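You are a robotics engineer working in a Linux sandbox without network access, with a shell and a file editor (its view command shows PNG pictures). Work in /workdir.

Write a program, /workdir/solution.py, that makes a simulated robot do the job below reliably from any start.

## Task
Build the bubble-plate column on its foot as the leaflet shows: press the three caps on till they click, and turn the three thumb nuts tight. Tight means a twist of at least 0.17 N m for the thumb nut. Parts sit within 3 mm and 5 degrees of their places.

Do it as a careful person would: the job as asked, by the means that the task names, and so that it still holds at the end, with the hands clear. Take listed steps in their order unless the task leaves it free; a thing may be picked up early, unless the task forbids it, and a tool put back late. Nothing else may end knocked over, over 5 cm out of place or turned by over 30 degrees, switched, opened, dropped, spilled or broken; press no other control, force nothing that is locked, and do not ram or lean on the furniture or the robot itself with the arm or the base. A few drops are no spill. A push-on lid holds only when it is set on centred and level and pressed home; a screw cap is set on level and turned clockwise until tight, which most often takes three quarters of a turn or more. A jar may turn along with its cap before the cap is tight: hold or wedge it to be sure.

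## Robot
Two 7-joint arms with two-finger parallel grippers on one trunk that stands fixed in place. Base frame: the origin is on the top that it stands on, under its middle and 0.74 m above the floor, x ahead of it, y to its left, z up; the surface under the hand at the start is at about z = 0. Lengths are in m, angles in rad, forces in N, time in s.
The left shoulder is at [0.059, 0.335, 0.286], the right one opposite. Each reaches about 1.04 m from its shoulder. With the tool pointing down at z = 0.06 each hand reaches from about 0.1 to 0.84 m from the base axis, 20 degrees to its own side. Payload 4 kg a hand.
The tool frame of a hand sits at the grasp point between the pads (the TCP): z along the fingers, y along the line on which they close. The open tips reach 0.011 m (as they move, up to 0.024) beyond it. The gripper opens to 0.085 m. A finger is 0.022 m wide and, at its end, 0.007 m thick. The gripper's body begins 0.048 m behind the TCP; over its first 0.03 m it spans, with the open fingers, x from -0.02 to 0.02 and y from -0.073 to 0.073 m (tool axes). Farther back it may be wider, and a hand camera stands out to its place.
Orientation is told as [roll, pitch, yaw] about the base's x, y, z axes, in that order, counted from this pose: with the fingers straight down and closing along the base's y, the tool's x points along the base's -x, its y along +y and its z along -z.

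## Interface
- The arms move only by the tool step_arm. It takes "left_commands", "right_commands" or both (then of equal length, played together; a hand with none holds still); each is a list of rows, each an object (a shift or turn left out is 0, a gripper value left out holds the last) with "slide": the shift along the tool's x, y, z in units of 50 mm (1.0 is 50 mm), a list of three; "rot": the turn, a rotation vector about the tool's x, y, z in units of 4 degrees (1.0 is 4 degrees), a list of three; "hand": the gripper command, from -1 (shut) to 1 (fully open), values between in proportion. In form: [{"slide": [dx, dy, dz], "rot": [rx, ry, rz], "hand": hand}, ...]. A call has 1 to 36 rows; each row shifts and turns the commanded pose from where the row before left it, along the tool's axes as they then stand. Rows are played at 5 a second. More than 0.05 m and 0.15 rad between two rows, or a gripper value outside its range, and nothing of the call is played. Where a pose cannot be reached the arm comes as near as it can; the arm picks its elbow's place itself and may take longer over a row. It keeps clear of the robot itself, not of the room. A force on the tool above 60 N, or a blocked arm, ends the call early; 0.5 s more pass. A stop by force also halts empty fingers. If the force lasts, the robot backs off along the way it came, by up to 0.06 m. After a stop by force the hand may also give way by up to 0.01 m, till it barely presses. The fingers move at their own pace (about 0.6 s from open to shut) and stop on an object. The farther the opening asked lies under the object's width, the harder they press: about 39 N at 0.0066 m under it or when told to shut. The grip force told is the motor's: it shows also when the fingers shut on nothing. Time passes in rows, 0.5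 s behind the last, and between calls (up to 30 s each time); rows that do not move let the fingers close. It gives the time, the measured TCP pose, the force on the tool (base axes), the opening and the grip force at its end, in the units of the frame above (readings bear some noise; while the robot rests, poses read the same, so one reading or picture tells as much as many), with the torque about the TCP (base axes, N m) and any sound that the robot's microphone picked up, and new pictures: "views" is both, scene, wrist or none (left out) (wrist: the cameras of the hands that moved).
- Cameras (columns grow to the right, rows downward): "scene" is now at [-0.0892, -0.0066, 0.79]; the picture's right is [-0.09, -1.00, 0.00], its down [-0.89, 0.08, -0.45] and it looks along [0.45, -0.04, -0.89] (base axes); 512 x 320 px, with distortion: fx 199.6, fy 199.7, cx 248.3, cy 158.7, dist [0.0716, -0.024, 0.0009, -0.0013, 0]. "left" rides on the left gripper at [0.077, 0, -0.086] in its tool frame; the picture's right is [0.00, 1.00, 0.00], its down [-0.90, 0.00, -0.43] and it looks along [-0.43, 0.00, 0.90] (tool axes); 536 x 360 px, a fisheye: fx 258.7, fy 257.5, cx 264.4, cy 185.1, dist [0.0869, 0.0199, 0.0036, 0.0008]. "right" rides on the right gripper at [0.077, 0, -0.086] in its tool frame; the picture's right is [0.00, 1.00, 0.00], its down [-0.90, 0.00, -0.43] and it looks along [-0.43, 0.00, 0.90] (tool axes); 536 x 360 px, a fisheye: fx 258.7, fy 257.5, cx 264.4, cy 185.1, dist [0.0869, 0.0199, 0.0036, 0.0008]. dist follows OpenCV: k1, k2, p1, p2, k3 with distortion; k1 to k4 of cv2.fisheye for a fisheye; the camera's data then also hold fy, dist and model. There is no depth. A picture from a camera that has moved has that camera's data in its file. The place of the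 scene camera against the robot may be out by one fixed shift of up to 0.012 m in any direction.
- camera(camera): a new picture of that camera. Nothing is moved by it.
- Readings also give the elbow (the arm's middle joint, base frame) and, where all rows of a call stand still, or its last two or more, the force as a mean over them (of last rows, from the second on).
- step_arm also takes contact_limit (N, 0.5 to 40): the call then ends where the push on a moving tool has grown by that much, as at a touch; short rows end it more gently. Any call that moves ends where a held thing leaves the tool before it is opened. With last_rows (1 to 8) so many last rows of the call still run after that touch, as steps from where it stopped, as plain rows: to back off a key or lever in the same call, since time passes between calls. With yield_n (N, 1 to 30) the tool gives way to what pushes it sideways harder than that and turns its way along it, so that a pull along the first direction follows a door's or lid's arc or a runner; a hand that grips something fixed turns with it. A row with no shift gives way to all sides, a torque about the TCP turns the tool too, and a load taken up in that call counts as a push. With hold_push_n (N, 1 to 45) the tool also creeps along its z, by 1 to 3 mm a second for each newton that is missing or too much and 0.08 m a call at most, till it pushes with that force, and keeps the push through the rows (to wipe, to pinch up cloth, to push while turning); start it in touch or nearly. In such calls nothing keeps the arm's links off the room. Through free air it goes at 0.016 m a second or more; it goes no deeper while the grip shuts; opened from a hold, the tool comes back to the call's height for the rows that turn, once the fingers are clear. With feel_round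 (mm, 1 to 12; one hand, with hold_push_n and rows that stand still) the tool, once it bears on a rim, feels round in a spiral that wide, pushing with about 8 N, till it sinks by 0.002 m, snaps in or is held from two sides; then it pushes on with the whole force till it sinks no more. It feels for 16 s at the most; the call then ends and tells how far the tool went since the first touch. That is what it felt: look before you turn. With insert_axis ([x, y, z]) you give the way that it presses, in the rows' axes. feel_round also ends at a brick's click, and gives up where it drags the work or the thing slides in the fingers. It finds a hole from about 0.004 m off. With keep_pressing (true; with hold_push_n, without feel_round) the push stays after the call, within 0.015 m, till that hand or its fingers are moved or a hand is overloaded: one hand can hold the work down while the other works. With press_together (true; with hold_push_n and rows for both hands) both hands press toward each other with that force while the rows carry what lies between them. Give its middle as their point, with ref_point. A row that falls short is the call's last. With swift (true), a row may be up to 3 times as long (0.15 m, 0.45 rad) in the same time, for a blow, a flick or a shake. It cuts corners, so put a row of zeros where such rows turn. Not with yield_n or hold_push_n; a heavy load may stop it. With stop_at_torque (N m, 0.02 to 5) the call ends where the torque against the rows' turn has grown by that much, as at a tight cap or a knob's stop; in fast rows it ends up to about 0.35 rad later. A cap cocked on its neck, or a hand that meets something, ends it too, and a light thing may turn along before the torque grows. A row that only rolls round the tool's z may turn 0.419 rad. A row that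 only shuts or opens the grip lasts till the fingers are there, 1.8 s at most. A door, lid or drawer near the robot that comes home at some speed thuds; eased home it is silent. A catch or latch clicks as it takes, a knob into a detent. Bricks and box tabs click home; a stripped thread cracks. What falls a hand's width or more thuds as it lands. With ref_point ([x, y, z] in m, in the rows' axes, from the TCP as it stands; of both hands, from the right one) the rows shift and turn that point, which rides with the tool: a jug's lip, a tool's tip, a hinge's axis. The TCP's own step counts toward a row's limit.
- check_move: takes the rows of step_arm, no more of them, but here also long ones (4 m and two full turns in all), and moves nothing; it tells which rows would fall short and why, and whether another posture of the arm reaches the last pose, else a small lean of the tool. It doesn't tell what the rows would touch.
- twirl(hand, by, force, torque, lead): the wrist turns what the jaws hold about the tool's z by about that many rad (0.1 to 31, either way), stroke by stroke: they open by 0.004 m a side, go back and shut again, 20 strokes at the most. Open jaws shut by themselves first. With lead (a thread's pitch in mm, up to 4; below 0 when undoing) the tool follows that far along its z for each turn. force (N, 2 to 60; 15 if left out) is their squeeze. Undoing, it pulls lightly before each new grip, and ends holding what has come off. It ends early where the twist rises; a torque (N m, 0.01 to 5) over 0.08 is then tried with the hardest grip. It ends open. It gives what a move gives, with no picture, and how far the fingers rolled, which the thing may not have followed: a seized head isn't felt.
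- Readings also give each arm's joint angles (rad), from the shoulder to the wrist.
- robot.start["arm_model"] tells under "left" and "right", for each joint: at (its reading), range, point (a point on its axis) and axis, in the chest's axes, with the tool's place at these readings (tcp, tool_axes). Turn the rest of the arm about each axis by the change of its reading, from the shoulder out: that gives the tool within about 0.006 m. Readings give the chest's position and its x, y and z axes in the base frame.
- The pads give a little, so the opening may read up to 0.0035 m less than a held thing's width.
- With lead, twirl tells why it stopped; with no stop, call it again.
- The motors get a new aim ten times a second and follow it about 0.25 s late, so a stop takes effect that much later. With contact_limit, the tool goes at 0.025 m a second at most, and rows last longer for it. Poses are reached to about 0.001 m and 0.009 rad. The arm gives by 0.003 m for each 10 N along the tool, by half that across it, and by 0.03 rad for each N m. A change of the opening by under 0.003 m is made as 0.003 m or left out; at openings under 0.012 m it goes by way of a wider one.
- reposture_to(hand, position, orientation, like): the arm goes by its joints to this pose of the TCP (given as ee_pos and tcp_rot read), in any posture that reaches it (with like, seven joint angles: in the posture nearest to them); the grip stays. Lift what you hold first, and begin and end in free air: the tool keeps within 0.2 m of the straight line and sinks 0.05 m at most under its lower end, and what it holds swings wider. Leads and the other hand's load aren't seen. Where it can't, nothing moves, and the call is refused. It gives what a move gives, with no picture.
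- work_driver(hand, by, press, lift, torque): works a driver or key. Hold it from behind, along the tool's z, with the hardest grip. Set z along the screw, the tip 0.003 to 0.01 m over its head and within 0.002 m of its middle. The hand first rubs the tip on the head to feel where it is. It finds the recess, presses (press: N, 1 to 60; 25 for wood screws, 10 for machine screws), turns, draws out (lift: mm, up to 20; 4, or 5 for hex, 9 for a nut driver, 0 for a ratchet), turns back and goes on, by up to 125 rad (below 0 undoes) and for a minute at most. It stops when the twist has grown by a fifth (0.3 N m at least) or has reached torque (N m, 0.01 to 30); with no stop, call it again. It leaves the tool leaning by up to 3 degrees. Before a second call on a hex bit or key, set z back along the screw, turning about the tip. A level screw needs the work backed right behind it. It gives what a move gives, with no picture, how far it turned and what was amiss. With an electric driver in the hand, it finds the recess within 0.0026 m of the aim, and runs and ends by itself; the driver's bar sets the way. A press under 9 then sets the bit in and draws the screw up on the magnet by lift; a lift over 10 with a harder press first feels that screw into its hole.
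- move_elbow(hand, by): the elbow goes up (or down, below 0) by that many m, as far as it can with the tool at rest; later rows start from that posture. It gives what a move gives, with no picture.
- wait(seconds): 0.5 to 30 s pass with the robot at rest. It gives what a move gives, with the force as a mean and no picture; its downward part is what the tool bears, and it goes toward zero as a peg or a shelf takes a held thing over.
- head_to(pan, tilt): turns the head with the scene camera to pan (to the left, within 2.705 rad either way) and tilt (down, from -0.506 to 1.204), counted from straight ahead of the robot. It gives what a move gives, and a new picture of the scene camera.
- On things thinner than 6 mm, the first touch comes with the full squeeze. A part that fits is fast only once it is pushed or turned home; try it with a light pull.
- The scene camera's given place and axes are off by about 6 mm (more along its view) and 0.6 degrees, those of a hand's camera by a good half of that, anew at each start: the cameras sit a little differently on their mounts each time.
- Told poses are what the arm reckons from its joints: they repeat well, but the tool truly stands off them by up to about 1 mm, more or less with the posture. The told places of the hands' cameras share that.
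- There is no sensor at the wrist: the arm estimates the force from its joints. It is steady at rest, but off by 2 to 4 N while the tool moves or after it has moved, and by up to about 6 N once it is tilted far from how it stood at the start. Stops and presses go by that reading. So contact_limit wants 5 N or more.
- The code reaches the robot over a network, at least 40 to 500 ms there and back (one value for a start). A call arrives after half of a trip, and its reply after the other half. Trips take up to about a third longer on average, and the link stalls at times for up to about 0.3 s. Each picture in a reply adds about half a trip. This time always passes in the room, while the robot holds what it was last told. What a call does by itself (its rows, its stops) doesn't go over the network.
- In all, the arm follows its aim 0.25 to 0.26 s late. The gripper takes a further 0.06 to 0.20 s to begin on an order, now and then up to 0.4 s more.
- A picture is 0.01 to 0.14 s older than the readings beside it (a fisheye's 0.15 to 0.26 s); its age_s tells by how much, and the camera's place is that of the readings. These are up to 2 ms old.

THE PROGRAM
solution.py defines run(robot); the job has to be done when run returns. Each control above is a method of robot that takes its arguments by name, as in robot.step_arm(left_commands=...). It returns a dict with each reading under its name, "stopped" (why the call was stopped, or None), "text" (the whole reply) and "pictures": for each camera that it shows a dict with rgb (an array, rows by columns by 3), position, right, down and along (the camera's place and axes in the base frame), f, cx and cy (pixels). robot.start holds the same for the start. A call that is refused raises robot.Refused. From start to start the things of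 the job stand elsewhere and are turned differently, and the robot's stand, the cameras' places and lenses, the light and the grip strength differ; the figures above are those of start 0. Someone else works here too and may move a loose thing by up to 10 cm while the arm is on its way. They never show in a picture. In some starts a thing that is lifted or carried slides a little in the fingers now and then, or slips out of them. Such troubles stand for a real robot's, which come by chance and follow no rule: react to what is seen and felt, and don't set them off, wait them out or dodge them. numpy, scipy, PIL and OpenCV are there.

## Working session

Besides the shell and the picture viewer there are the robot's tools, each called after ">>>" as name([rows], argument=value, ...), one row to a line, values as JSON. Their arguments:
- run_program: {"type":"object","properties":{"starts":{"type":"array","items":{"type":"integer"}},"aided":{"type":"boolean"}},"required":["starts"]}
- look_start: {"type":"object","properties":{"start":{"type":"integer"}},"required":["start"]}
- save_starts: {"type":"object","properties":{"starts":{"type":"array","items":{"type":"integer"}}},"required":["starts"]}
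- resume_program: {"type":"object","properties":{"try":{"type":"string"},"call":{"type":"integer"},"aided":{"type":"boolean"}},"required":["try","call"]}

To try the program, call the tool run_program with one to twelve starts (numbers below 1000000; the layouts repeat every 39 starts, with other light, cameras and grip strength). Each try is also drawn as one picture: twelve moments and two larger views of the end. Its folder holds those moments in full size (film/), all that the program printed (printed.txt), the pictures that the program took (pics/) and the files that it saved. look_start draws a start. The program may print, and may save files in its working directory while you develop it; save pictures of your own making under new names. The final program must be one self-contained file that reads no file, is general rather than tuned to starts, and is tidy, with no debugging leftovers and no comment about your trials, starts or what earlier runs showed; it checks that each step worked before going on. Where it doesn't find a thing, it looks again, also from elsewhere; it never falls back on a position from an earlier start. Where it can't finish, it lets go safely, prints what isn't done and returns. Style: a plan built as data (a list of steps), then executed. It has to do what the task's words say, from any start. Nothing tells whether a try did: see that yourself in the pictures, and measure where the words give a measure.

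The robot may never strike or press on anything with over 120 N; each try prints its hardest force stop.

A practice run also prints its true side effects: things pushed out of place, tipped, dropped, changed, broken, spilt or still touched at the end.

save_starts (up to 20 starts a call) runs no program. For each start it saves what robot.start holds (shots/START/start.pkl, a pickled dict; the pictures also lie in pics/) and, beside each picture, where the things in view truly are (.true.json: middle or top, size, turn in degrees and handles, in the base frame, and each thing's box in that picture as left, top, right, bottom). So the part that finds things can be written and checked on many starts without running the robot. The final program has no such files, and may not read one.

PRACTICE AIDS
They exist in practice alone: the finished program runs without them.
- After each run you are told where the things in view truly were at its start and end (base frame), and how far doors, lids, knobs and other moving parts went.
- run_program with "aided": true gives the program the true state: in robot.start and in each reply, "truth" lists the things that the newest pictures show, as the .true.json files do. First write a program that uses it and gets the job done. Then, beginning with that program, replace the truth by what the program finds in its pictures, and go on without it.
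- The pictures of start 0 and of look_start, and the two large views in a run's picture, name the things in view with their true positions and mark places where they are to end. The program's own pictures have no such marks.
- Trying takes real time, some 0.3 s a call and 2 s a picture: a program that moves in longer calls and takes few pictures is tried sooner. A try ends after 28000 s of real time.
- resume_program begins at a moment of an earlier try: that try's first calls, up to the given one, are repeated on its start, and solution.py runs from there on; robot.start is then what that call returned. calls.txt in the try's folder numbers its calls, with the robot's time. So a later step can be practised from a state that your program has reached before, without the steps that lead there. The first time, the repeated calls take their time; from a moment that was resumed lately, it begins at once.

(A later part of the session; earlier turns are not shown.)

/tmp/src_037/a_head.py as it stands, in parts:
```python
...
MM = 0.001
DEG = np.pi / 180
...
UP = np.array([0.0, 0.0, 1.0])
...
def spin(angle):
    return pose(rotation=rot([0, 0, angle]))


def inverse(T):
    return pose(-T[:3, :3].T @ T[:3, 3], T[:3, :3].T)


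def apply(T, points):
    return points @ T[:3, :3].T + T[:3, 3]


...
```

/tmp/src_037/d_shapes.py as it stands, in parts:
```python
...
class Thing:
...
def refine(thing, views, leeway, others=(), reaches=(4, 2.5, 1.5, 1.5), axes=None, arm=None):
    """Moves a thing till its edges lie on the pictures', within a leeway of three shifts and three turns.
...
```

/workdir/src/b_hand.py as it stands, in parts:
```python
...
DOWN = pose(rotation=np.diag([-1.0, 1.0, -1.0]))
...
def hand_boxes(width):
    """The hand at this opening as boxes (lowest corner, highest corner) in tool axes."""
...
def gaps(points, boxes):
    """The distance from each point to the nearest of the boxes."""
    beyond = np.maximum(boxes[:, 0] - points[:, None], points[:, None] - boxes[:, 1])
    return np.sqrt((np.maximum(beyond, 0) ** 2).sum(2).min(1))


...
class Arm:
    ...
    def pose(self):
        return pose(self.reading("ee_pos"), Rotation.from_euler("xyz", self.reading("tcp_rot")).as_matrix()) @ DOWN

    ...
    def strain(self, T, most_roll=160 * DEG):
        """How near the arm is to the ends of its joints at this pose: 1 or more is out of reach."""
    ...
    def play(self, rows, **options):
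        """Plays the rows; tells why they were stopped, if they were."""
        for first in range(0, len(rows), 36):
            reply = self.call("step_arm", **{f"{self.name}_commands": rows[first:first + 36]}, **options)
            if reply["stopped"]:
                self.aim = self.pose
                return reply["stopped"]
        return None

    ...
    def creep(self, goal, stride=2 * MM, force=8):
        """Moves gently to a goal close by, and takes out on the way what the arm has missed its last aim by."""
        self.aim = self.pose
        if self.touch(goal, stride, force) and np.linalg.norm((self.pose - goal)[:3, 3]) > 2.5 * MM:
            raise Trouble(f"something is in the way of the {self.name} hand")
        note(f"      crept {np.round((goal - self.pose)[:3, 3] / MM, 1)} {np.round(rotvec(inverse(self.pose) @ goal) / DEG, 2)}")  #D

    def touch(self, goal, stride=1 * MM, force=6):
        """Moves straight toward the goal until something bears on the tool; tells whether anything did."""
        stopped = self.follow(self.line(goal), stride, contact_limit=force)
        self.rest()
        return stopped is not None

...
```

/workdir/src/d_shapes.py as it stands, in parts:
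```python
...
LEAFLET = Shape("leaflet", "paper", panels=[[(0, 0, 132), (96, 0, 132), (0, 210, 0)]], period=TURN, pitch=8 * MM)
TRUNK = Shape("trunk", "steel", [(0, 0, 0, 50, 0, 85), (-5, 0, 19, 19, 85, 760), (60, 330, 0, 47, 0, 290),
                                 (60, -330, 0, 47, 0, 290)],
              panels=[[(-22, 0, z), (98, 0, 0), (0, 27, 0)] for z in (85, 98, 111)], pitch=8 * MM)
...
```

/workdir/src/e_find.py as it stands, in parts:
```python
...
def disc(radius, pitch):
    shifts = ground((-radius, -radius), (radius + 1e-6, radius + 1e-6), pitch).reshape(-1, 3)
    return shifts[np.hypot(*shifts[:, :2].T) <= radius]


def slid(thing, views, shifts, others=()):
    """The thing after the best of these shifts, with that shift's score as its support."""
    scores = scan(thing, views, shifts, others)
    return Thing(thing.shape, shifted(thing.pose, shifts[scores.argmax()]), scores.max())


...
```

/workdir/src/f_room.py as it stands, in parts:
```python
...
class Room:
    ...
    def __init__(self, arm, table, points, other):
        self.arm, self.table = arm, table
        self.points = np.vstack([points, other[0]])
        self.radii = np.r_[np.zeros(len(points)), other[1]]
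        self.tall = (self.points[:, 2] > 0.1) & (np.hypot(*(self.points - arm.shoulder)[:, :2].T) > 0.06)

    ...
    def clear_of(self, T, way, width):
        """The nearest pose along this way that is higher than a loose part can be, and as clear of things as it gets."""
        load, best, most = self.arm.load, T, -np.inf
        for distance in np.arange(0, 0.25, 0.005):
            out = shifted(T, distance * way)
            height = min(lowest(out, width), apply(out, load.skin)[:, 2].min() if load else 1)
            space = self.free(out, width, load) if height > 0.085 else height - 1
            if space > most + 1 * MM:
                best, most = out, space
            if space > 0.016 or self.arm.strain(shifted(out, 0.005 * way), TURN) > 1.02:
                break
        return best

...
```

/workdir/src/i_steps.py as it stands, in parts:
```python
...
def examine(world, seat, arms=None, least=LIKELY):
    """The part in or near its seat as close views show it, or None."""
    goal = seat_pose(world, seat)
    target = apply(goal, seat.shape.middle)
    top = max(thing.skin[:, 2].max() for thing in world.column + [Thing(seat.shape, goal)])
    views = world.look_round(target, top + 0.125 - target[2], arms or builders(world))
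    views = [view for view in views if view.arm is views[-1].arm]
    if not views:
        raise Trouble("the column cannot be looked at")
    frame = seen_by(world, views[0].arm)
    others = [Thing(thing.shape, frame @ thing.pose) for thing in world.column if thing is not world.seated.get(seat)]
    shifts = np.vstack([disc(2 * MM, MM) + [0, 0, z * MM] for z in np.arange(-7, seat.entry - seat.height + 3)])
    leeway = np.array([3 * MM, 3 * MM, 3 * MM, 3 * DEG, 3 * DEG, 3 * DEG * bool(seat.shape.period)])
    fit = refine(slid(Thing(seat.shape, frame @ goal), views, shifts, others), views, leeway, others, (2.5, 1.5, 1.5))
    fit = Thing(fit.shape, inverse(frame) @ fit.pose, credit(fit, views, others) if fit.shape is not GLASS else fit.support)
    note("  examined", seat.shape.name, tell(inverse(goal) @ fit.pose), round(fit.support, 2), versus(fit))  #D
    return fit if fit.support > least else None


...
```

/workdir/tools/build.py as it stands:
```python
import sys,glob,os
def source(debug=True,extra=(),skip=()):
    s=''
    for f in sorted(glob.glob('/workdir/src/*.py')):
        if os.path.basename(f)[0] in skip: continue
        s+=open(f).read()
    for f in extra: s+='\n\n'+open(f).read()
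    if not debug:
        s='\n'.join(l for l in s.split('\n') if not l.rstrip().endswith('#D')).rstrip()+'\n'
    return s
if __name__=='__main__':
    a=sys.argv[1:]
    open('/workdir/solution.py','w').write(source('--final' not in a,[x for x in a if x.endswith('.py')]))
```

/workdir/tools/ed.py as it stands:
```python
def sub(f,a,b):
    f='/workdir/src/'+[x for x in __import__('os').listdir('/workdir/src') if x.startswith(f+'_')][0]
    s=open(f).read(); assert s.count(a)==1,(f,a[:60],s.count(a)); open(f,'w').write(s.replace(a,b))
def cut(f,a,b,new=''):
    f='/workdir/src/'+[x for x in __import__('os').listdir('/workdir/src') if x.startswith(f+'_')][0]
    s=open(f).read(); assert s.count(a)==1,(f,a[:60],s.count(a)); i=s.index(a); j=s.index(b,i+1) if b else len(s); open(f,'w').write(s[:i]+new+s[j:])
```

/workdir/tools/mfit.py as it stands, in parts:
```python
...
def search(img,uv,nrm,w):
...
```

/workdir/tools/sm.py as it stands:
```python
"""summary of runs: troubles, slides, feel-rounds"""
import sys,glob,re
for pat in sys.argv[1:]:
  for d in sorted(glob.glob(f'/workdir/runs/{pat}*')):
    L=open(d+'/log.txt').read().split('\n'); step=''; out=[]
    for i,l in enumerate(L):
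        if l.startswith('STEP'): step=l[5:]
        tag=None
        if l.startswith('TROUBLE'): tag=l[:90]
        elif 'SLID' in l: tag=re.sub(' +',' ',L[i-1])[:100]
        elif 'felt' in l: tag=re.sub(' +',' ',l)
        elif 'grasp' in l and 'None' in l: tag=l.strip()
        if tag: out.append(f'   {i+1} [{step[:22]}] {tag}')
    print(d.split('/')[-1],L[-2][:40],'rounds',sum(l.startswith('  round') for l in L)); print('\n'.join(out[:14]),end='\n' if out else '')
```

```bash
cd /workdir; python3 tools/sm.py 039 | grep -v "grasp .* None\|did not close"; f=runs/039_start45/log.txt; sed -n '/STEP set cap 2/,$p' $f | head -48 | grep -v "picture v"| sed 's/  */ /g; s/step_arm //' | cut -c1-220
```

```text
039_start41 END 20 20 144 rounds 4
039_start42 END 20 20 179 rounds 4
   601 [lay the gasket on the ] TROUBLE the gasket is no longer in its place
   785 [set nut 1 on its rod]  load [ 0.1 0. -0.8] [ 0. -2.4 0. ] 0.88 0.72 TRUE-EST [ 0.5 -0.4 -0.3] yaw 165.0 tilt 1
   793 [set nut 1 on its rod]  load [-0.2 -0.1 0.9] [0.1 2.5 0. ] 0.72 0.85 TRUE-EST [-0.3 0. -0.9] yaw -123.0 tilt 2
039_start45 END 6 20 185 rounds 0
039_start46 END 20 20 228 rounds 4
   682 [stand the glass on the]  load [-0.3 -0.1 5.3] [ 0.4 -0.3 0. ] 0.51 0.53 TRUE-EST [-1.7 0.4 -5.7] yaw -72.0 tilt 0
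   857 [set nut 1 on its rod] TROUBLE the left arm was stopped in row 3 (left hand): the held thing left the tool; the c
   1134 [set nut 3 on its rod] TROUBLE the left arm was stopped in row 22 (left hand): the held thing left the tool; the 
   1199 [set nut 3 on its rod]  load [-0.7 -0.2 1.4] [-0.1 2.9 -0. ] 0.72 0.77 TRUE-EST [-0.1 0.2 -0.1] yaw -51.0 tilt 1
   1244 [set nut 3 on its rod]  load [-0.2 -0. 6.5] [-0. 0.3 -0. ] 0.91 0.77 TRUE-EST [ 0.1 -1.1 -6.2] yaw -32.0 tilt 0
039_start47 END 20 20 153 rounds 4
   834 [set nut 2 on its rod]  load [-0.2 0. -0.3] [-0.1 -3. 0. ] 0.83 0.84 TRUE-EST [0.6 0.4 0.1] yaw 171.0 tilt 0
039_start49 END 20 20 125 rounds 4
   528 [lay the gasket on the ]  load [ 0.2 -0.2 -0.4] [ 2.6 -1.9 -0. ] 0.9 0.64 TRUE-EST [ 0.6 -0.8 0. ] yaw -83.0 tilt 3
   586 [slide the flange onto ] TROUBLE the left arm was stopped in row 5 (left hand): the held thing left the tool; the c
039_start51 END 20 20 148 rounds 5
   143 [slide the plate down t] TROUBLE the right arm was stopped in row 9 (right hand): the held thing left the tool; the
039_start52 END 20 20 151 rounds 4
   225 [put the pipe into the ]  load [-0.2 -0.5 0.3] [ 0.8 0.8 -0. ] 0.62 0.63 TRUE-EST [ 0. -1.5 0.1] yaw 54.0 tilt 1
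   590 [stand the glass on the] TROUBLE the glass does not sit in its place
STEP set cap 2 on its riser
 [705] r=6 p [181.3 214.3 110.7] yaw -0.3 tilt 0.2 F [0.7, 0.2, -0.6] w 0.0853 q [ 1.2 0.8 -0.3 1.4 0.3 1. 1.6] 
 [714] r=24 p [181.6 214.3 110.4] yaw -107.2 tilt 0.4 F [-1.0, 0.2, -1.1] w 0.0853 q [ 1.4 0.8 0.1 1.4 -0.1 1. 0. ] 
 [714] r=1 p [162. 214. 111.1] yaw -105.4 tilt 0.4 F [0.3, 1.6, -1.6] w 0.0853 q [ 1.5 0.8 0.1 1.4 -0.1 1. 0. ] 
 [718] r=5 p [162.1 214.2 271.2] yaw -105.4 tilt 0.4 F [0.1, 0.6, -2.4] w 0.0853 q [ 1.4 0.6 0.1 1.1 -0.1 1.4 -0. ] 
 [724] r=24 p [158.8 229.5 270.2] yaw 149.8 tilt 0.6 F [0.1, -0.3, 0.4] w 0.0853 q [ 1.6 0.7 0.6 1. -0.3 1.5 -1.7] 
 [725] r=5 p [158.9 229. 111.1] yaw 150.0 tilt 0.6 F [0.1, 1.3, 0.7] w 0.0853 q [ 1.7 0.8 0.5 1.3 -0.4 1.1 -1.6] 
 [726] move_elbow hand=right by=0.25 p [158.9 228.8 111.1] yaw 150.0 tilt 0.5 F [0.6, 0.3, -0.1] w 0.0853 q [ 1.6 0.8 0.4 1.3 -0.3 1.1 -1.7] 
 again glass [159.7 126.1 0.7] yaw 0.0 tilt 0.2 0.53
 again cap [168.6 223.4 0.2] yaw -0.0 tilt 0.2 0.73
 blob [169. 223.] 49 cap/0/0 0.73 cap/180/20 0.34 cap/92/9 0.38
 grasp cap ('right', 1.1, 0.0356, '[ 2.9 -2.8 34.4] yaw -44.0 tilt 0.0', 'tool', '[171.5 220.7 34.5] yaw -44.0 tilt 0.2')
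 [742] r=4 p [158.9 229.2 220.8] yaw 149.9 tilt 0.4 F [0.7, 0.0, -0.9] w 0.0353 q [ 1.6 0.7 0.4 1.2 -0.3 1.3 -1.7] 
 [750] r=36 p [172.7 222.1 224. ] yaw -48.5 tilt 0.5 F [0.1, 1.1, -0.1] w 0.0353 q [ 1.2 0.7 -0.3 1.2 0.2 1.3 0.8] 
 [751] r=1 p [172.5 221.6 224. ] yaw -44.0 tilt 0.4 F [0.5, 0.5, -0.2] w 0.0353 q [ 1.2 0.7 -0.3 1.2 0.2 1.3 0.9] 
 track cap [ 0.2 0. -0. ] 0.59 0.59
 -> [168.6 223.4 0.2] yaw -44.0 tilt 0.2 TRUE-EST [ 0.4 -0.4 0.3] yaw 75.0 tilt 0
 [760] r=36 contact_limit=8 p [172.6 222.4 218.1] yaw -44.1 tilt 0.4 F [1.6, 1.1, -0.1] w 0.0353 q [ 1.2 0.7 -0.3 1.2 0.2 1.3 0.9] 
 [768] r=36 contact_limit=8 p [172.6 222.4 218.1] yaw -44.1 tilt 0.4 F [1.6, 1.2, -0.1] w 0.0353 q [ 1.2 0.7 -0.3 1.2 0.2 1.3 0.9] 
 [770] r=8 contact_limit=8 p [172.6 222.4 218.1] yaw -44.1 tilt 0.4 F [1.7, 1.2, -0.1] w 0.0353 q [ 1.2 0.7 -0.3 1.2 0.2 1.3 0.9] 
 crept [ -1.1 -1.6 -164.5] [-0.15 0.17 -0.12]
 track cap [ 0.2 -0.2 -0. ] 0.58 0.58
 -> [168.6 223.4 0.2] yaw -44.0 tilt 0.3 TRUE-EST [ 0.4 -0.4 0.3] yaw 75.0 tilt 0
 [779] r=36 contact_limit=8 p [172.6 222.4 218.1] yaw -44.1 tilt 0.4 F [1.8, 1.2, -0.1] w 0.0353 q [ 1.2 0.7 -0.3 1.2 0.2 1.3 0.9] 
 [787] r=36 contact_limit=8 p [172.6 222.4 218.1] yaw -44.1 tilt 0.4 F [1.8, 1.2, 0.0] w 0.0353 q [ 1.2 0.7 -0.3 1.2 0.2 1.3 0.9] 
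 [794] r=36 contact_limit=8 p [172.6 222.4 218.1] yaw -44.1 tilt 0.4 F [1.7, 1.2, -0.1] w 0.0353 q [ 1.2 0.7 -0.3 1.2 0.2 1.3 0.9] 
 [797] r=12 contact_limit=8 p [172.6 222.4 218.1] yaw -44.1 tilt 0.4 F [1.7, 1.2, 0.0] w 0.0353 q [ 1.2 0.7 -0.3 1.2 0.2 1.3 0.9] 
 crept [ -1.1 -1.7 -183.5] [-0.15 0.06 -0.12]
 track cap [ 0.1 -0.1 0. ] 0.64 0.64
 -> [168.7 223.3 0.3] yaw -44.0 tilt 0.4 TRUE-EST [ 0.4 -0.4 0.2] yaw 75.0 tilt 0
 [800] r=1 p [172.5 222.4 218.1] yaw -44.1 tilt 0.4 F [1.8, 1.3, 0.0] w 0.0 q [ 1.2 0.7 -0.3 1.2 0.2 1.3 0.9] 
TROUBLE the fingers did not close on the cap
 [803] r=1 p [172.6 222.4 218.1] yaw -44.1 tilt 0.4 F [1.7, 1.2, 0.1] w 0.0081 q [ 1.2 0.7 -0.3 1.2 0.2 1.3 0.9] 
 [804] r=4 p [172.5 222.8 229.6] yaw -44.0 tilt 0.3 F [1.2, 0.4, -0.6] w 0.0081 q [ 1.2 0.7 -0.3 1.1 0.2 1.3 0.9] 
 [805] r=1 p [172.6 222.6 229.6] yaw -44.0 tilt 0.4 F [1.1, 0.5, -0.6] w 0.0081 q [ 1.2 0.7 -0.3 1.1 0.2 1.3 0.9] 
STEP set cap 2 on its riser
 [809] r=10 p [181.1 212.9 219.7] yaw 0.2 tilt 0.3 F [0.6, 1.5, -1.0] w 0.0853 q [ 1.1 0.7 -0.5 1.2 0.3 1.3 1.6] 
 [810] move_elbow hand=right by=0.25 p [181.1 213. 219.7] yaw -0.0 tilt 0.3 F [0.1, -1.0, -0.4] w 0.0853 q [ 1.2 0.7 -0.3 1.2 0.2 1.3 1.7] 
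 [812] r=4 p [181. 212.7 109.9] yaw 0.1 tilt 0.3 F [-0.7, 0.0, 0.7] w 0.0853 q [ 1.2 0.8 -0.3 1.4 0.2 1. 1.6] 
 [820] r=24 p [181.7 213.3 110.2] yaw -106.9 tilt 0.2 F [0.9, 0.8, -1.7] w 0.0853 q [ 1.5 0.8 0.2 1.4 -0.2 1. 0.1] 
 [821] r=1 p [161. 213. 109.4] yaw -105.1 tilt 0.2 F [0.4, 1.0, -0.5] w 0.0853 q [ 1.5 0.8 0.2 1.4 -0.2 1. 0.1] 
```

```bash
cd /workdir; cat > /tmp/p1.py <<'E'
import sys,re; sys.path.insert(0,'/workdir/tools')
from lib import *
out=[]
for d in sorted(glob.glob('/workdir/runs/0[23][0-9]*')):
    try: L=open(d+'/log.txt').read().split('\n')
    except: continue
    for i,l in enumerate(L):
        m=re.search(r'step_arm (\w)=.* p \[(.*?)\] yaw (\S+) tilt (\S+) .* w (\S+) q',l)
        if not m or float(m.group(4))>2: continue
        p=np.array([float(x) for x in m.group(2).split()])*MM
        if min(np.hypot(p[0]-.06,p[1]-s*.33) for s in (1,-1))>0.2: continue
        T=pose(p)@spin(float(m.group(3))*DEG)@DOWN
        for s,n in ((1,'l'),(-1,'r')):
            ax=np.linspace([.06,s*.33,0],[.06,s*.33,.286],60)
            g=gaps(apply(inverse(T),ax),hand_boxes(round(float(m.group(5)),3)))
            out.append((round(g.min()/MM,1),d.split('/')[-1],i+1,m.group(1)+'/'+n,int(ax[g.argmin(),2]/MM),np.round(p/MM),m.group(3)))
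out.sort(key=lambda o:o[0]); seen=set(); k=0
for o in out:
    key=(o[1],o[3],tuple(np.round(o[5]/25)))
    if key in seen: continue
    seen.add(key); print(*o); k+=1
    if k>25: break
E
python3 /tmp/p1.py
```

```text
59.1 039_start45 408 r/l 285 [172. 222. 218.] -44.1
59.3 039_start42 941 l/r 285 [ 198. -270.  234.] 29.9
59.9 038_start4 638 l/r 285 [ 177. -231.  229.] 44.9
61.1 034_start5 396 r/l 227 [175. 317. 147.] -154.6
62.7 029_start1 877 l/r 285 [  99. -181.  233.] 73.3
66.3 038_start4 397 r/l 193 [118. 182. 111.] -89.7
66.4 034_start4 408 r/l 193 [119. 183. 110.] -89.9
69.1 039_start52 177 r/l 281 [203. 253. 137.] -0.0
69.9 034_start4 404 r/l 140 [124. 198. 111.] 15.1
70.3 034_start4 402 r/l 208 [126. 198. 180.] 14.7
70.6 034_start4 406 r/l 285 [124. 198. 271.] 15.1
72.1 039_start45 173 r/l 150 [191. 261. 118.] -119.6
72.6 038_start5 429 r/l 130 [208. 314. 101.] -105.2
73.0 039_start45 179 r/l 208 [191. 261. 180.] -119.6
74.1 029_start1 871 l/r 189 [ 114. -210.  108.] -120.2
74.2 029_start1 876 l/r 222 [ 113. -209.  139.] -120.2
74.2 034_start5 390 r/l 140 [190. 255. 111.] -105.0
74.4 034_start5 389 r/l 285 [190. 256. 271.] -105.1
74.4 038_start5 430 r/l 140 [190. 254. 111.] -105.2
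75.0 039_start52 183 r/l 252 [190. 254. 220.] -105.1
76.1 039_start46 717 l/r 247 [ 201. -238.  107.] -0.1
77.4 038_start4 649 l/r 198 [ 119. -169.  115.] 90.1
77.6 038_start11 540 r/l 285 [186. 274. 111.] -165.2
77.7 034_start4 419 r/l 116 [116. 196.  52.] 0.1
77.7 034_start4 597 l/r 198 [ 119. -169.  115.] 90.0
77.9 038_start4 410 r/l 242 [116. 195. 178.] 0.3
```

```bash
cd /workdir; sed -n '565,612p' runs/039_start52/log.txt | grep -v "picture v" | grep "lower\|examined\|load\|TROU\|held\|grasp\|again\|STEP" | sed 's/  */ /g' | cut -c1-170; sed -n '1190,1262p' runs/039_start46/log.txt | grep "lower\|examined\|load\|TROU\|held\|SLID\|STEP" | sed 's/  */ /g' | cut -c1-170
```

```text
 load [-0.1 -0.2 0. ] [ 0.1 -0.6 -0. ] 0.61 0.51 TRUE-EST [-0.6 1.2 -1.5] yaw -159.0 tilt 0
 load [ 0.1 -0.1 -0.1] [-0.1 -0.6 -0. ] 0.61 0.54 TRUE-EST [-0.9 0.8 -1.1] yaw -159.0 tilt 0
 lower [ 0.4 -0.6 1.2]
 examined glass [ 1.1 -0.4 -6. ] yaw 0.0 tilt 0.3 0.42 TRUE-EST [-1.4 0.6 6.3] yaw -159.0 tilt 0
TROUBLE the glass does not sit in its place
STEP stand the glass on the plate
 examined glass [ 1.1 0.1 -0.1] yaw 0.0 tilt 0.3 0.53 TRUE-EST [-1.3 0.1 0.4] yaw -159.0 tilt 0
STEP lay the gasket on the glass
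 load [-0.6 -0.3 0.9] [ 0. 1. -0.] 0.72 0.72 TRUE-EST [ 0.2 -0.1 0.4] yaw -51.0 tilt 1
 load [-0.7 -0.2 1.4] [-0.1 2.9 -0. ] 0.72 0.77 TRUE-EST [-0.1 0.2 -0.1] yaw -51.0 tilt 1
 SLID
 lower [-0.6 0.2 -0.9]
 held [ 0.3 0.1 -29.3] yaw 0.0 tilt 0.2 0.89 planned [ 0. 0. -29.7] yaw 0.0 tilt 0.0 free [ 0.4 0.2 -29.5] yaw 0.0 tilt 0.4
 load [-0.2 -0. 6.5] [-0. 0.3 -0. ] 0.91 0.77 TRUE-EST [ 0.1 -1.1 -6.2] yaw -32.0 tilt 0
 SLID
 load [ 0.2 -0.1 -0.3] [0.2 0.2 0. ] 0.77 0.83 TRUE-EST [ 0.6 -1.4 1. ] yaw -4.0 tilt 0
 lower [-0.2 0.3 0. ]
```

```bash
cd /workdir; cat > /tmp/e4.py <<'E'
import sys; sys.path.insert(0,'tools')
from ed import *
sub('d','''(60, 330, 0, 47, 0, 290),
                                 (60, -330, 0, 47, 0, 290)],''','''(60, 330, 0, 60, 0, 330),
                                 (60, -330, 0, 60, 0, 330)],''')
sub('f','[:, :2].T) > 0.06)','[:, :2].T) > 0.07)')
sub('f','if space > 0.016 or self.arm.strain(','if space > 0.016 or height > 0.18 or self.arm.strain(')
sub('b','''        if self.touch(goal, stride, force) and np.linalg.norm((self.pose - goal)[:3, 3]) > 2.5 * MM:
            raise''','''        allowed = (2.5 if self.touch(goal, stride, force) else 5) * MM
        if np.linalg.norm((self.pose - goal)[:3, 3]) > allowed:
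            self.balked += [goal] * (self.load is None)
            raise''')
sub('i','''    shifts = np.vstack([disc(2 * MM, MM) + [0, 0, z * MM] for z in np.arange(-7, seat.entry - seat.height + 3)])
''','''    bands = np.split(np.arange(-7, seat.entry - seat.height + 3) * MM, [5, 10])
    shifts = [np.vstack([disc(2 * MM, MM) + z * UP for z in band]) for band in bands]
''')
sub('i','''    fit = refine(slid(Thing(seat.shape, frame @ goal), views, shifts, others), views, leeway, others, (2.5, 1.5, 1.5))
''','''    fit = max((refine(slid(Thing(seat.shape, frame @ goal), views, band, others), views, leeway, others, (2.5, 1.5, 1.5))
               for band in shifts), key=lambda thing: thing.support)
''')
E
python3 /tmp/e4.py; grep -n "balked" src/*
```

```text
src/b_hand.py:91:        self.balked = []
src/b_hand.py:160:        return any(apart(T, bad) < 0.03 and np.linalg.norm(rotvec(inverse(T) @ bad)) < 25 * DEG for bad in self.balked)
src/b_hand.py:241:                self.balked.append(goal)
src/b_hand.py:249:            self.balked += [goal] * (self.load is None)
```

```bash
cd /workdir; cat > /tmp/e5.py <<'E'
import sys; sys.path.insert(0,'tools')
from ed import *
sub('b','''            self.balked += [goal] * (self.load is None)
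''','''            if self.load is None:
                self.balked.append(goal)
''')
E
python3 /tmp/e5.py; python3 tools/build.py; python3 -c "import solution"; rm -f log.txt
```

```text
(no output)
```

>>> run_program(starts=[45,53,54,56,57,58,59,60], aided=true)

```text
start 45: the program ran to its end; ended at 2902 s after 1462 calls; force stops 0; side effects: none; picture: runs/040_start45/film.png
truly, at the start (base frame, m): bubble plate middle [0.414, 0.333, 0.027], turned 173.0 degrees; overflow pipe middle [0.169, 0.362, 0.024], turned -179.0 degrees; sight glass middle [0.16, 0.125, 0.035], turned 156.0 degrees; red gasket middle [0.241, -0.107, 0.005], turned 147.0 degrees; brass flange middle [0.395, -0.02, 0.018], turned -101.0 degrees; bubble cap middle [0.169, 0.223, 0.011], turned 75.0 degrees; bubble cap middle [0.249, 0.274, 0.011], turned -124.0 degrees; bubble cap middle [0.247, 0.575, 0.011], turned 37.0 degrees; thumb nut middle [0.268, 0.019, 0.008], turned 72.0 degrees; thumb nut middle [0.202, -0.265, 0.008], turned -61.0 degrees; thumb nut middle [0.089, -0.098, 0.008], turned 147.0 degrees; peg block middle [0.38, 0.47, 0.015], turned -90.0 degrees; plate rest middle [0.383, 0.331, 0.009], turned -109.0 degrees; leaflet middle [0.637, 0.239, 0.133], turned -92.0 degrees
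truly, at the end (base frame, m): bubble plate middle [0.34, 0.149, 0.057], turned 150.0 degrees; overflow pipe middle [0.34, 0.15, 0.057], turned -70.0 degrees; sight glass middle [0.34, 0.149, 0.086], turned -140.0 degrees; brass flange middle [0.341, 0.15, 0.141], turned -90.0 degrees; bubble cap middle [0.319, 0.149, 0.062], turned 19.0 degrees; bubble cap middle [0.35, 0.167, 0.062], turned 72.0 degrees; bubble cap middle [0.35, 0.132, 0.062], turned -43.0 degrees; thumb nut middle [0.394, 0.15, 0.135], turned -177.0 degrees; thumb nut middle [0.313, 0.103, 0.135], turned -90.0 degrees; thumb nut middle [0.313, 0.197, 0.135], turned -94.0 degrees
slide the flange onto the rods: the flange is no longer in its place
The column is built: all three caps clicked and all three nuts are tight.

start 53: the program ran to its end; ended at 2556 s after 1324 calls; force stops 0; side effects: none; picture: runs/040_start53/film.png
truly, at the start (base frame, m): bubble plate middle [0.393, 0.194, 0.026], turned 94.0 degrees; overflow pipe middle [0.385, 0.412, 0.024], turned -102.0 degrees; sight glass middle [0.468, 0.02, 0.035], turned -100.0 degrees; red gasket middle [0.136, -0.137, 0.005], turned -12.0 degrees; brass flange middle [0.445, -0.171, 0.018], turned -100.0 degrees; bubble cap middle [0.315, 0.313, 0.011], turned -150.0 degrees; bubble cap middle [0.199, 0.105, 0.011], turned 42.0 degrees; bubble cap middle [0.203, 0.032, 0.011], turned -30.0 degrees; thumb nut middle [0.452, -0.275, 0.008], turned 100.0 degrees; thumb nut middle [0.36, -0.311, 0.008], turned 85.0 degrees; thumb nut middle [0.217, -0.027, 0.008], turned -128.0 degrees; plate rest middle [0.41, 0.153, 0.009], turned -87.0 degrees; leaflet middle [0.639, -0.007, 0.133], turned -92.0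 degrees; peg block middle [0.38, 0.32, 0.015], turned -90.0 degrees
truly, at the end (base frame, m): bubble plate middle [0.339, 0.0, 0.057], turned 150.0 degrees; sight glass middle [0.339, 0.0, 0.085], turned -52.0 degrees; brass flange middle [0.341, 0.001, 0.141], turned 30.0 degrees; thumb nut middle [0.313, 0.047, 0.135], turned 135.0 degrees; thumb nut middle [0.313, -0.047, 0.135], turned 72.0 degrees; thumb nut middle [0.394, 0.0, 0.135], turned -43.0 degrees
The column is built: all three caps clicked and all three nuts are tight.

start 54: the program ran to its end; ended at 1657 s after 723 calls; force stops 0; side effects: none; picture: runs/040_start54/film.png
truly, at the start (base frame, m): bubble plate middle [0.327, 0.141, 0.027], turned -89.0 degrees; overflow pipe middle [0.229, 0.051, 0.024], turned 104.0 degrees; sight glass middle [0.188, -0.082, 0.035], turned -159.0 degrees; red gasket middle [0.498, -0.337, 0.005], turned -94.0 degrees; brass flange middle [0.467, -0.118, 0.018], turned 179.0 degrees; bubble cap middle [0.189, 0.023, 0.011], turned 35.0 degrees; bubble cap middle [0.471, -0.003, 0.011], turned 142.0 degrees; bubble cap middle [0.46, 0.059, 0.011], turned -72.0 degrees; thumb nut middle [0.42, -0.379, 0.008], turned 92.0 degrees; thumb nut middle [0.352, -0.313, 0.008], turned -83.0 degrees; thumb nut middle [0.32, -0.155, 0.008], turned 131.0 degrees; plate rest middle [0.296, 0.135, 0.009], turned -81.0 degrees; leaflet middle [0.657, -0.005, 0.133], turned -88.0 degrees
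truly, at the end (base frame, m): bubble plate middle [0.448, 0.141, 0.009], turned 84.0 degrees; overflow pipe middle [0.449, 0.142, 0.024], turned -37.0 degrees; sight glass middle [0.188, -0.082, 0.035], turned -159.0 degrees; red gasket middle [0.498, -0.337, 0.005], turned -94.0 degrees; brass flange middle [0.467, -0.118, 0.018], turned 179.0 degrees; bubble cap middle [0.44, 0.16, 0.014], turned 127.0 degrees; bubble cap middle [0.436, 0.124, 0.014], turned 28.0 degrees; bubble cap middle [0.469, 0.139, 0.014], turned 94.0 degrees; thumb nut middle [0.42, -0.379, 0.008], turned 92.0 degrees; thumb nut middle [0.352, -0.313, 0.008], turned -83.0 degrees; thumb nut middle [0.32, -0.155, 0.008], turned 131.0 degrees
set cap 3 on its riser: nothing bears the cap
set cap 3 on its riser: there is no way to take the cap
set cap 3 on its riser: there is no way to take the cap
set cap 3 on its riser: there is no way to take the cap
set cap 3 on its riser: there is no way to take the cap
set cap 3 on its riser: there is no way to take the cap
set cap 3 on its riser: there is no way to take the cap
set cap 3 on its riser: there is no way to take the cap
Not done: set cap 3 on its riser; press cap 3 till it clicks; stand the glass on the plate; lay the gasket on the glass; slide the flange onto the rods; set nut 1 on its rod; run nut 1 down; set nut 2 on its rod; run nut 2 down; set nut 3 on its rod; run nut 3 down; turn the three nuts tight

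start 56: the program ran to its end; ended at 2952 s after 1524 calls; force stops 0; side effects: none; picture: runs/040_start56/film.png
truly, at the start (base frame, m): bubble plate middle [0.464, 0.293, 0.027], turned -2.0 degrees; overflow pipe middle [0.475, 0.159, 0.024], turned 120.0 degrees; sight glass middle [0.398, -0.258, 0.035], turned 153.0 degrees; red gasket middle [0.089, -0.184, 0.005], turned -44.0 degrees; brass flange middle [0.411, -0.039, 0.018], turned 176.0 degrees; bubble cap middle [0.156, -0.036, 0.011], turned -89.0 degrees; bubble cap middle [0.483, 0.115, 0.011], turned -103.0 degrees; bubble cap middle [0.285, 0.186, 0.011], turned 93.0 degrees; thumb nut middle [0.501, -0.204, 0.008], turned -83.0 degrees; thumb nut middle [0.226, -0.047, 0.008], turned 96.0 degrees; thumb nut middle [0.278, -0.027, 0.008], turned 121.0 degrees; leaflet middle [0.655, 0.07, 0.133], turned -91.0 degrees; plate rest middle [0.436, 0.288, 0.009], turned -91.0 degrees; peg block middle [0.38, 0.42, 0.015], turned -90.0 degrees
truly, at the end (base frame, m): bubble plate middle [0.34, 0.1, 0.057], turned 30.0 degrees; sight glass middle [0.341, 0.1, 0.085], turned -168.0 degrees; brass flange middle [0.34, 0.1, 0.141], turned -90.0 degrees; thumb nut middle [0.313, 0.053, 0.135], turned -51.0 degrees; thumb nut middle [0.313, 0.147, 0.135], turned 131.0 degrees; thumb nut middle [0.394, 0.1, 0.135], turned 97.0 degrees
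lay the gasket on the glass: the left arm was stopped in row 13 (left hand): the held thing left the tool; the commanded pose is now the measured one
slide the flange onto the rods: the flange has slid off its place
The column is built: all three caps clicked and all three nuts are tight.

start 57: the program ran to its end; ended at 2905 s after 1377 calls; force stops 0; side effects: none; picture: runs/040_start57/film.png
truly, at the start (base frame, m): bubble plate middle [0.431, 0.159, 0.025], turned -122.0 degrees; overflow pipe middle [0.475, 0.322, 0.024], turned -122.0 degrees; sight glass middle [0.215, -0.194, 0.035], turned -8.0 degrees; red gasket middle [0.378, -0.338, 0.005], turned -162.0 degrees; brass flange middle [0.4, -0.169, 0.018], turned -104.0 degrees; bubble cap middle [0.449, -0.024, 0.011], turned -93.0 degrees; bubble cap middle [0.166, 0.211, 0.011], turned -6.0 degrees; bubble cap middle [0.455, 0.414, 0.011], turned -27.0 degrees; thumb nut middle [0.153, 0.008, 0.008], turned 34.0 degrees; thumb nut middle [0.469, -0.309, 0.008], turned -46.0 degrees; thumb nut middle [0.529, -0.318, 0.008], turned 68.0 degrees; leaflet middle [0.636, -0.007, 0.133], turned -91.0 degrees; plate rest middle [0.403, 0.202, 0.009], turned -78.0 degrees; peg block middle [0.38, 0.32, 0.015], turned -90.0 degrees
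truly, at the end (base frame, m): bubble plate middle [0.34, 0.001, 0.057], turned -90.0 degrees; sight glass middle [0.34, 0.001, 0.086], turned 85.0 degrees; brass flange middle [0.34, 0.0, 0.141], turned -90.0 degrees; thumb nut middle [0.394, 0.0, 0.135], turned 6.0 degrees; thumb nut middle [0.313, 0.047, 0.135], turned -17.0 degrees; thumb nut middle [0.313, -0.047, 0.135], turned 23.0 degrees
The column is built: all three caps clicked and all three nuts are tight.

start 58: the program ran to its end; ended at 942 s after 523 calls; force stops 0; side effects: none; picture: runs/040_start58/film.png
truly, at the start (base frame, m): bubble plate middle [0.464, 0.176, 0.027], turned 4.0 degrees; overflow pipe middle [0.175, 0.164, 0.024], turned -33.0 degrees; sight glass middle [0.47, -0.016, 0.035], turned 94.0 degrees; red gasket middle [0.209, -0.165, 0.005], turned -80.0 degrees; brass flange middle [0.423, -0.166, 0.018], turned -12.0 degrees; bubble cap middle [0.206, -0.011, 0.011], turned -17.0 degrees; bubble cap middle [0.554, 0.272, 0.011], turned -11.0 degrees; bubble cap middle [0.359, 0.149, 0.011], turned -107.0 degrees; thumb nut middle [0.116, -0.124, 0.008], turned 104.0 degrees; thumb nut middle [0.32, -0.317, 0.008], turned 2.0 degrees; thumb nut middle [0.254, -0.292, 0.008], turned 0.0 degrees; plate rest middle [0.43, 0.19, 0.009], turned -94.0 degrees; peg block middle [0.38, 0.32, 0.015], turned -90.0 degrees; leaflet middle [0.652, -0.007, 0.133], turned -92.0 degrees
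truly, at the end (base frame, m): bubble plate middle [0.34, 0.0, 0.057], turned 30.0 degrees; overflow pipe middle [0.341, 0.0, 0.057], turned -58.0 degrees; sight glass middle [0.47, -0.016, 0.035], turned 94.0 degrees; red gasket middle [0.209, -0.165, 0.005], turned -80.0 degrees; brass flange middle [0.423, -0.166, 0.018], turned -12.0 degrees; bubble cap middle [0.351, 0.017, 0.062], turned -58.0 degrees; bubble cap middle [0.551, 0.243, 0.01], turned -11.0 degrees; bubble cap middle [0.32, 0.0, 0.062], turned 71.0 degrees; thumb nut middle [0.116, -0.124, 0.008], turned 104.0 degrees; thumb nut middle [0.32, -0.317, 0.008], turned 2.0 degrees; thumb nut middle [0.254, -0.292, 0.008], turned 0.0 degrees
set cap 3 on its riser: the left arm was stopped in row 3 (left hand): the held thing left the tool; the commanded pose is now the measured one
set cap 3 on its riser: the cap sits badly in the fingers
getting clear: the cap sits badly in the fingers
getting clear: the cap sits badly in the fingers
getting clear: the cap sits badly in the fingers
Not done: set cap 3 on its riser; press cap 3 till it clicks; stand the glass on the plate; lay the gasket on the glass; slide the flange onto the rods; set nut 1 on its rod; run nut 1 down; set nut 2 on its rod; run nut 2 down; set nut 3 on its rod; run nut 3 down; turn the three nuts tight

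start 59: the program ran to its end; ended at 2667 s after 1359 calls; force stops 0; side effects: none; picture: runs/040_start59/film.png
truly, at the start (base frame, m): bubble plate middle [0.395, 0.281, 0.027], turned 87.0 degrees; overflow pipe middle [0.247, 0.193, 0.024], turned 142.0 degrees; sight glass middle [0.15, 0.103, 0.035], turned -18.0 degrees; red gasket middle [0.182, -0.029, 0.005], turned 8.0 degrees; brass flange middle [0.39, -0.091, 0.018], turned -161.0 degrees; bubble cap middle [0.517, 0.417, 0.011], turned 150.0 degrees; bubble cap middle [0.173, 0.269, 0.011], turned 111.0 degrees; bubble cap middle [0.5, 0.105, 0.011], turned -129.0 degrees; thumb nut middle [0.363, -0.361, 0.008], turned 45.0 degrees; thumb nut middle [0.224, -0.262, 0.008], turned 89.0 degrees; thumb nut middle [0.424, -0.239, 0.008], turned -96.0 degrees; leaflet middle [0.657, 0.071, 0.133], turned -89.0 degrees; plate rest middle [0.385, 0.31, 0.009], turned -106.0 degrees; peg block middle [0.38, 0.42, 0.015], turned -90.0 degrees
truly, at the end (base frame, m): bubble plate middle [0.34, 0.1, 0.057], turned 150.0 degrees; sight glass middle [0.341, 0.1, 0.085], turned -79.0 degrees; brass flange middle [0.34, 0.1, 0.141], turned 150.0 degrees; thumb nut middle [0.313, 0.053, 0.135], turned 79.0 degrees; thumb nut middle [0.313, 0.147, 0.135], turned 137.0 degrees; thumb nut middle [0.394, 0.1, 0.135], turned 147.0 degrees
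The column is built: all three caps clicked and all three nuts are tight.

start 60: the program ran to its end; ended at 3002 s after 1484 calls; force stops 0; side effects: none; picture: runs/040_start60/film.png
truly, at the start (base frame, m): bubble plate middle [0.306, 0.054, 0.024], turned 87.0 degrees; overflow pipe middle [0.374, 0.243, 0.024], turned 175.0 degrees; sight glass middle [0.196, -0.263, 0.035], turned -109.0 degrees; red gasket middle [0.303, -0.439, 0.005], turned 91.0 degrees; brass flange middle [0.334, -0.191, 0.018], turned 173.0 degrees; bubble cap middle [0.337, -0.052, 0.011], turned -162.0 degrees; bubble cap middle [0.11, -0.029, 0.011], turned 38.0 degrees; bubble cap middle [0.291, 0.205, 0.011], turned -19.0 degrees; thumb nut middle [0.432, -0.334, 0.008], turned -143.0 degrees; thumb nut middle [0.106, -0.112, 0.008], turned 163.0 degrees; thumb nut middle [0.328, -0.344, 0.008], turned 157.0 degrees; leaflet middle [0.526, 0.003, 0.133], turned -92.0 degrees; plate rest middle [0.258, 0.108, 0.009], turned -87.0 degrees
truly, at the end (base frame, m): bubble plate middle [0.24, -0.05, 0.057], turned 30.0 degrees; overflow pipe middle [0.24, -0.05, 0.057], turned 90.0 degrees; sight glass middle [0.24, -0.05, 0.086], turned -126.0 degrees; brass flange middle [0.24, -0.051, 0.141], turned 150.0 degrees; bubble cap middle [0.25, -0.032, 0.062], turned -91.0 degrees; bubble cap middle [0.219, -0.05, 0.062], turned 69.0 degrees; bubble cap middle [0.25, -0.068, 0.062], turned 66.0 degrees; thumb nut middle [0.213, -0.097, 0.135], turned -117.0 degrees; thumb nut middle [0.294, -0.05, 0.135], turned -87.0 degrees; thumb nut middle [0.213, -0.003, 0.135], turned 117.0 degrees
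stand the glass on the plate: the left arm was stopped in row 8 (left hand): the held thing left the tool; the commanded pose is now the measured one
The column is built: all three caps clicked and all three nuts are tight.
```

```bash
cd /workdir; f=runs/040_start54/log.txt; grep -n "STEP\|TROU\|examined\|grasp \|lower\|held\|  found\|calibr" $f | sed 's/  */ /g' | cut -c1-190 | sed -n '1,3p;14,70p'
```

```text
1:STEP find the foot and the parts
65:calibrated right 6 3 [339.9 -0.3 0. ] yaw 0.3 tilt 0.0 0.66 [-0.5 4. -0.7 1.6 -1.2 -0.4 1.2 -1.6 -0.5]
81:calibrated left 6 4 [340.1 -0.3 0. ] yaw -0.2 tilt 0.0 0.67 [-1.6 -2. -4.1 -2.2 -3.9 3.8 -0.4 -0. -1.6]
107: found pipe [230.4 50.7 -0.1] yaw -0.0 tilt 0.5 0.47
108:STEP clear the foot
109:STEP slide the plate down the rods
126: grasp plate ('right', 0.13, 0.0604, '[-5.1 -8.9 31.6] yaw -120.0 tilt 0.0', 'tool', '[321.9 131.5 49.5] yaw -118.9 tilt 0.2')
145: held [-11. 0.3 -30.9] yaw -0.4 tilt 0.2 0.72 planned [-10.2 0. -31.6] yaw 0.0 tilt 0.0 free [-11.1 0.3 -30.9] yaw -0.4 tilt 0.2
166: lower [-0.1 -0.3 0.3]
181: examined plate [-0.3 -0. 0.3] yaw 0.5 tilt 0.3 0.68 TRUE-EST [ 0.2 0.3 -0.5] yaw -90.0 tilt 0
182:STEP put the pipe into the plate
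198: grasp pipe ('right', 0.57, 0.0284, '[ 0. -0. 62.5] yaw -160.0 tilt 0.0', 'tool', '[229.4 50.8 61.5] yaw -160.0 tilt 0.5')
217: held [ 0.4 0.7 -62.1] yaw 0.0 tilt 0.3 0.53 planned [ 0. 0. -62.5] yaw 0.0 tilt 0.0 free [ 0.3 0.9 -62.7] yaw 0.0 tilt 1.7
244: lower [-0.1 0.3 -1.5]
258: examined pipe [-1.5 -0.1 -3.7] yaw 0.0 tilt 1.1 0.54 TRUE-EST [0.4 0.2 3.7] yaw 148.0 tilt 0
259:STEP set cap 1 on its riser
273: grasp cap ('left', 0.59, 0.0356, '[ 2.7 -3. 34.4] yaw 132.0 tilt 0.0', 'tool', '[473.3 -6.7 33.6] yaw 132.0 tilt 0.2')
293: held [ 4. -0. -34.7] yaw 0.2 tilt 0.2 0.76 planned [ 4. 0. -34.4] yaw 0.0 tilt 0.0 free [ 4.2 -0. -34.9] yaw 0.2 tilt 0.3
314: lower [-0.2 -0. 0.1]
328: examined cap [-0.2 0.3 -0.6] yaw -0.0 tilt 1.0 0.66 TRUE-EST [0.3 0.3 1.1] yaw -147.0 tilt 0
329:STEP press cap 1 till it clicks
330:STEP set cap 2 on its riser
344: grasp cap ('right', 1.01, 0.0356, '[-3.1 -2.6 34.4] yaw -140.0 tilt 0.0', 'tool', '[457.1 56.7 33.7] yaw -140.0 tilt 0.2')
364: held [ -3.8 0.3 -33.5] yaw -0.4 tilt 0.3 0.71 planned [ -4. 0. -34.4] yaw 0.0 tilt 0.0 free [ -4. 0.2 -33.1] yaw -0.4 tilt 0.7
386: lower [0.3 0.6 0.6]
401: examined cap [-0.6 0.4 -0.9] yaw 0.0 tilt 0.9 0.6 TRUE-EST [ 0.2 -0.1 1.4] yaw -81.0 tilt 0
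402:STEP press cap 2 till it clicks
403:STEP set cap 3 on its riser
416: grasp cap ('right', 1.41, 0.0356, '[ 1.2 3.8 34.4] yaw -108.0 tilt 0.0', 'tool', '[190.7 26.8 33.6] yaw -108.0 tilt 0.2')
433: held [ 4.5 0.4 -33.6] yaw 0.1 tilt 0.1 0.83 planned [ 4. 0. -34.4] yaw 0.0 tilt 0.0 free [ 4.3 0.4 -33.2] yaw 0.1 tilt 0.3
455: lower [ 0. -0.2 6.8]
456: [998] step_arm r=8 hold_push_n=10 insert_axis=[0.03998933418663416, -0.015986519594700592, 0.9990722117757844] feel_round=4 p [354.6 -19.9 80.5] yaw 161.9 tilt 2.2 F [2.6, 3.2, 0.3] w 0
458: lower [-4.2 0.3 -9.5]
459:TROUBLE nothing bears the cap
479: lower [-0.1 0.3 2.8]
484:STEP set cap 3 on its riser
496: examined cap [ 3. 0.5 -5.7] yaw -0.0 tilt 1.7 0.15 TRUE-EST [ 83.2 141.6 -41.8] yaw 28.0 tilt 0
509: grasp cap None
510: grasp cap None
511: grasp cap None
512: grasp cap None
513: grasp cap None
514: grasp cap None
515: grasp cap None
516: grasp cap None
517: grasp cap None
518: grasp cap None
519: grasp cap None
520: grasp cap None
521: grasp cap None
522: grasp cap None
523: grasp cap None
524: grasp cap None
525: grasp cap None
526: grasp cap None
527: grasp cap None
528: grasp cap None
529: grasp cap None
530: grasp cap None
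531: grasp cap None
```

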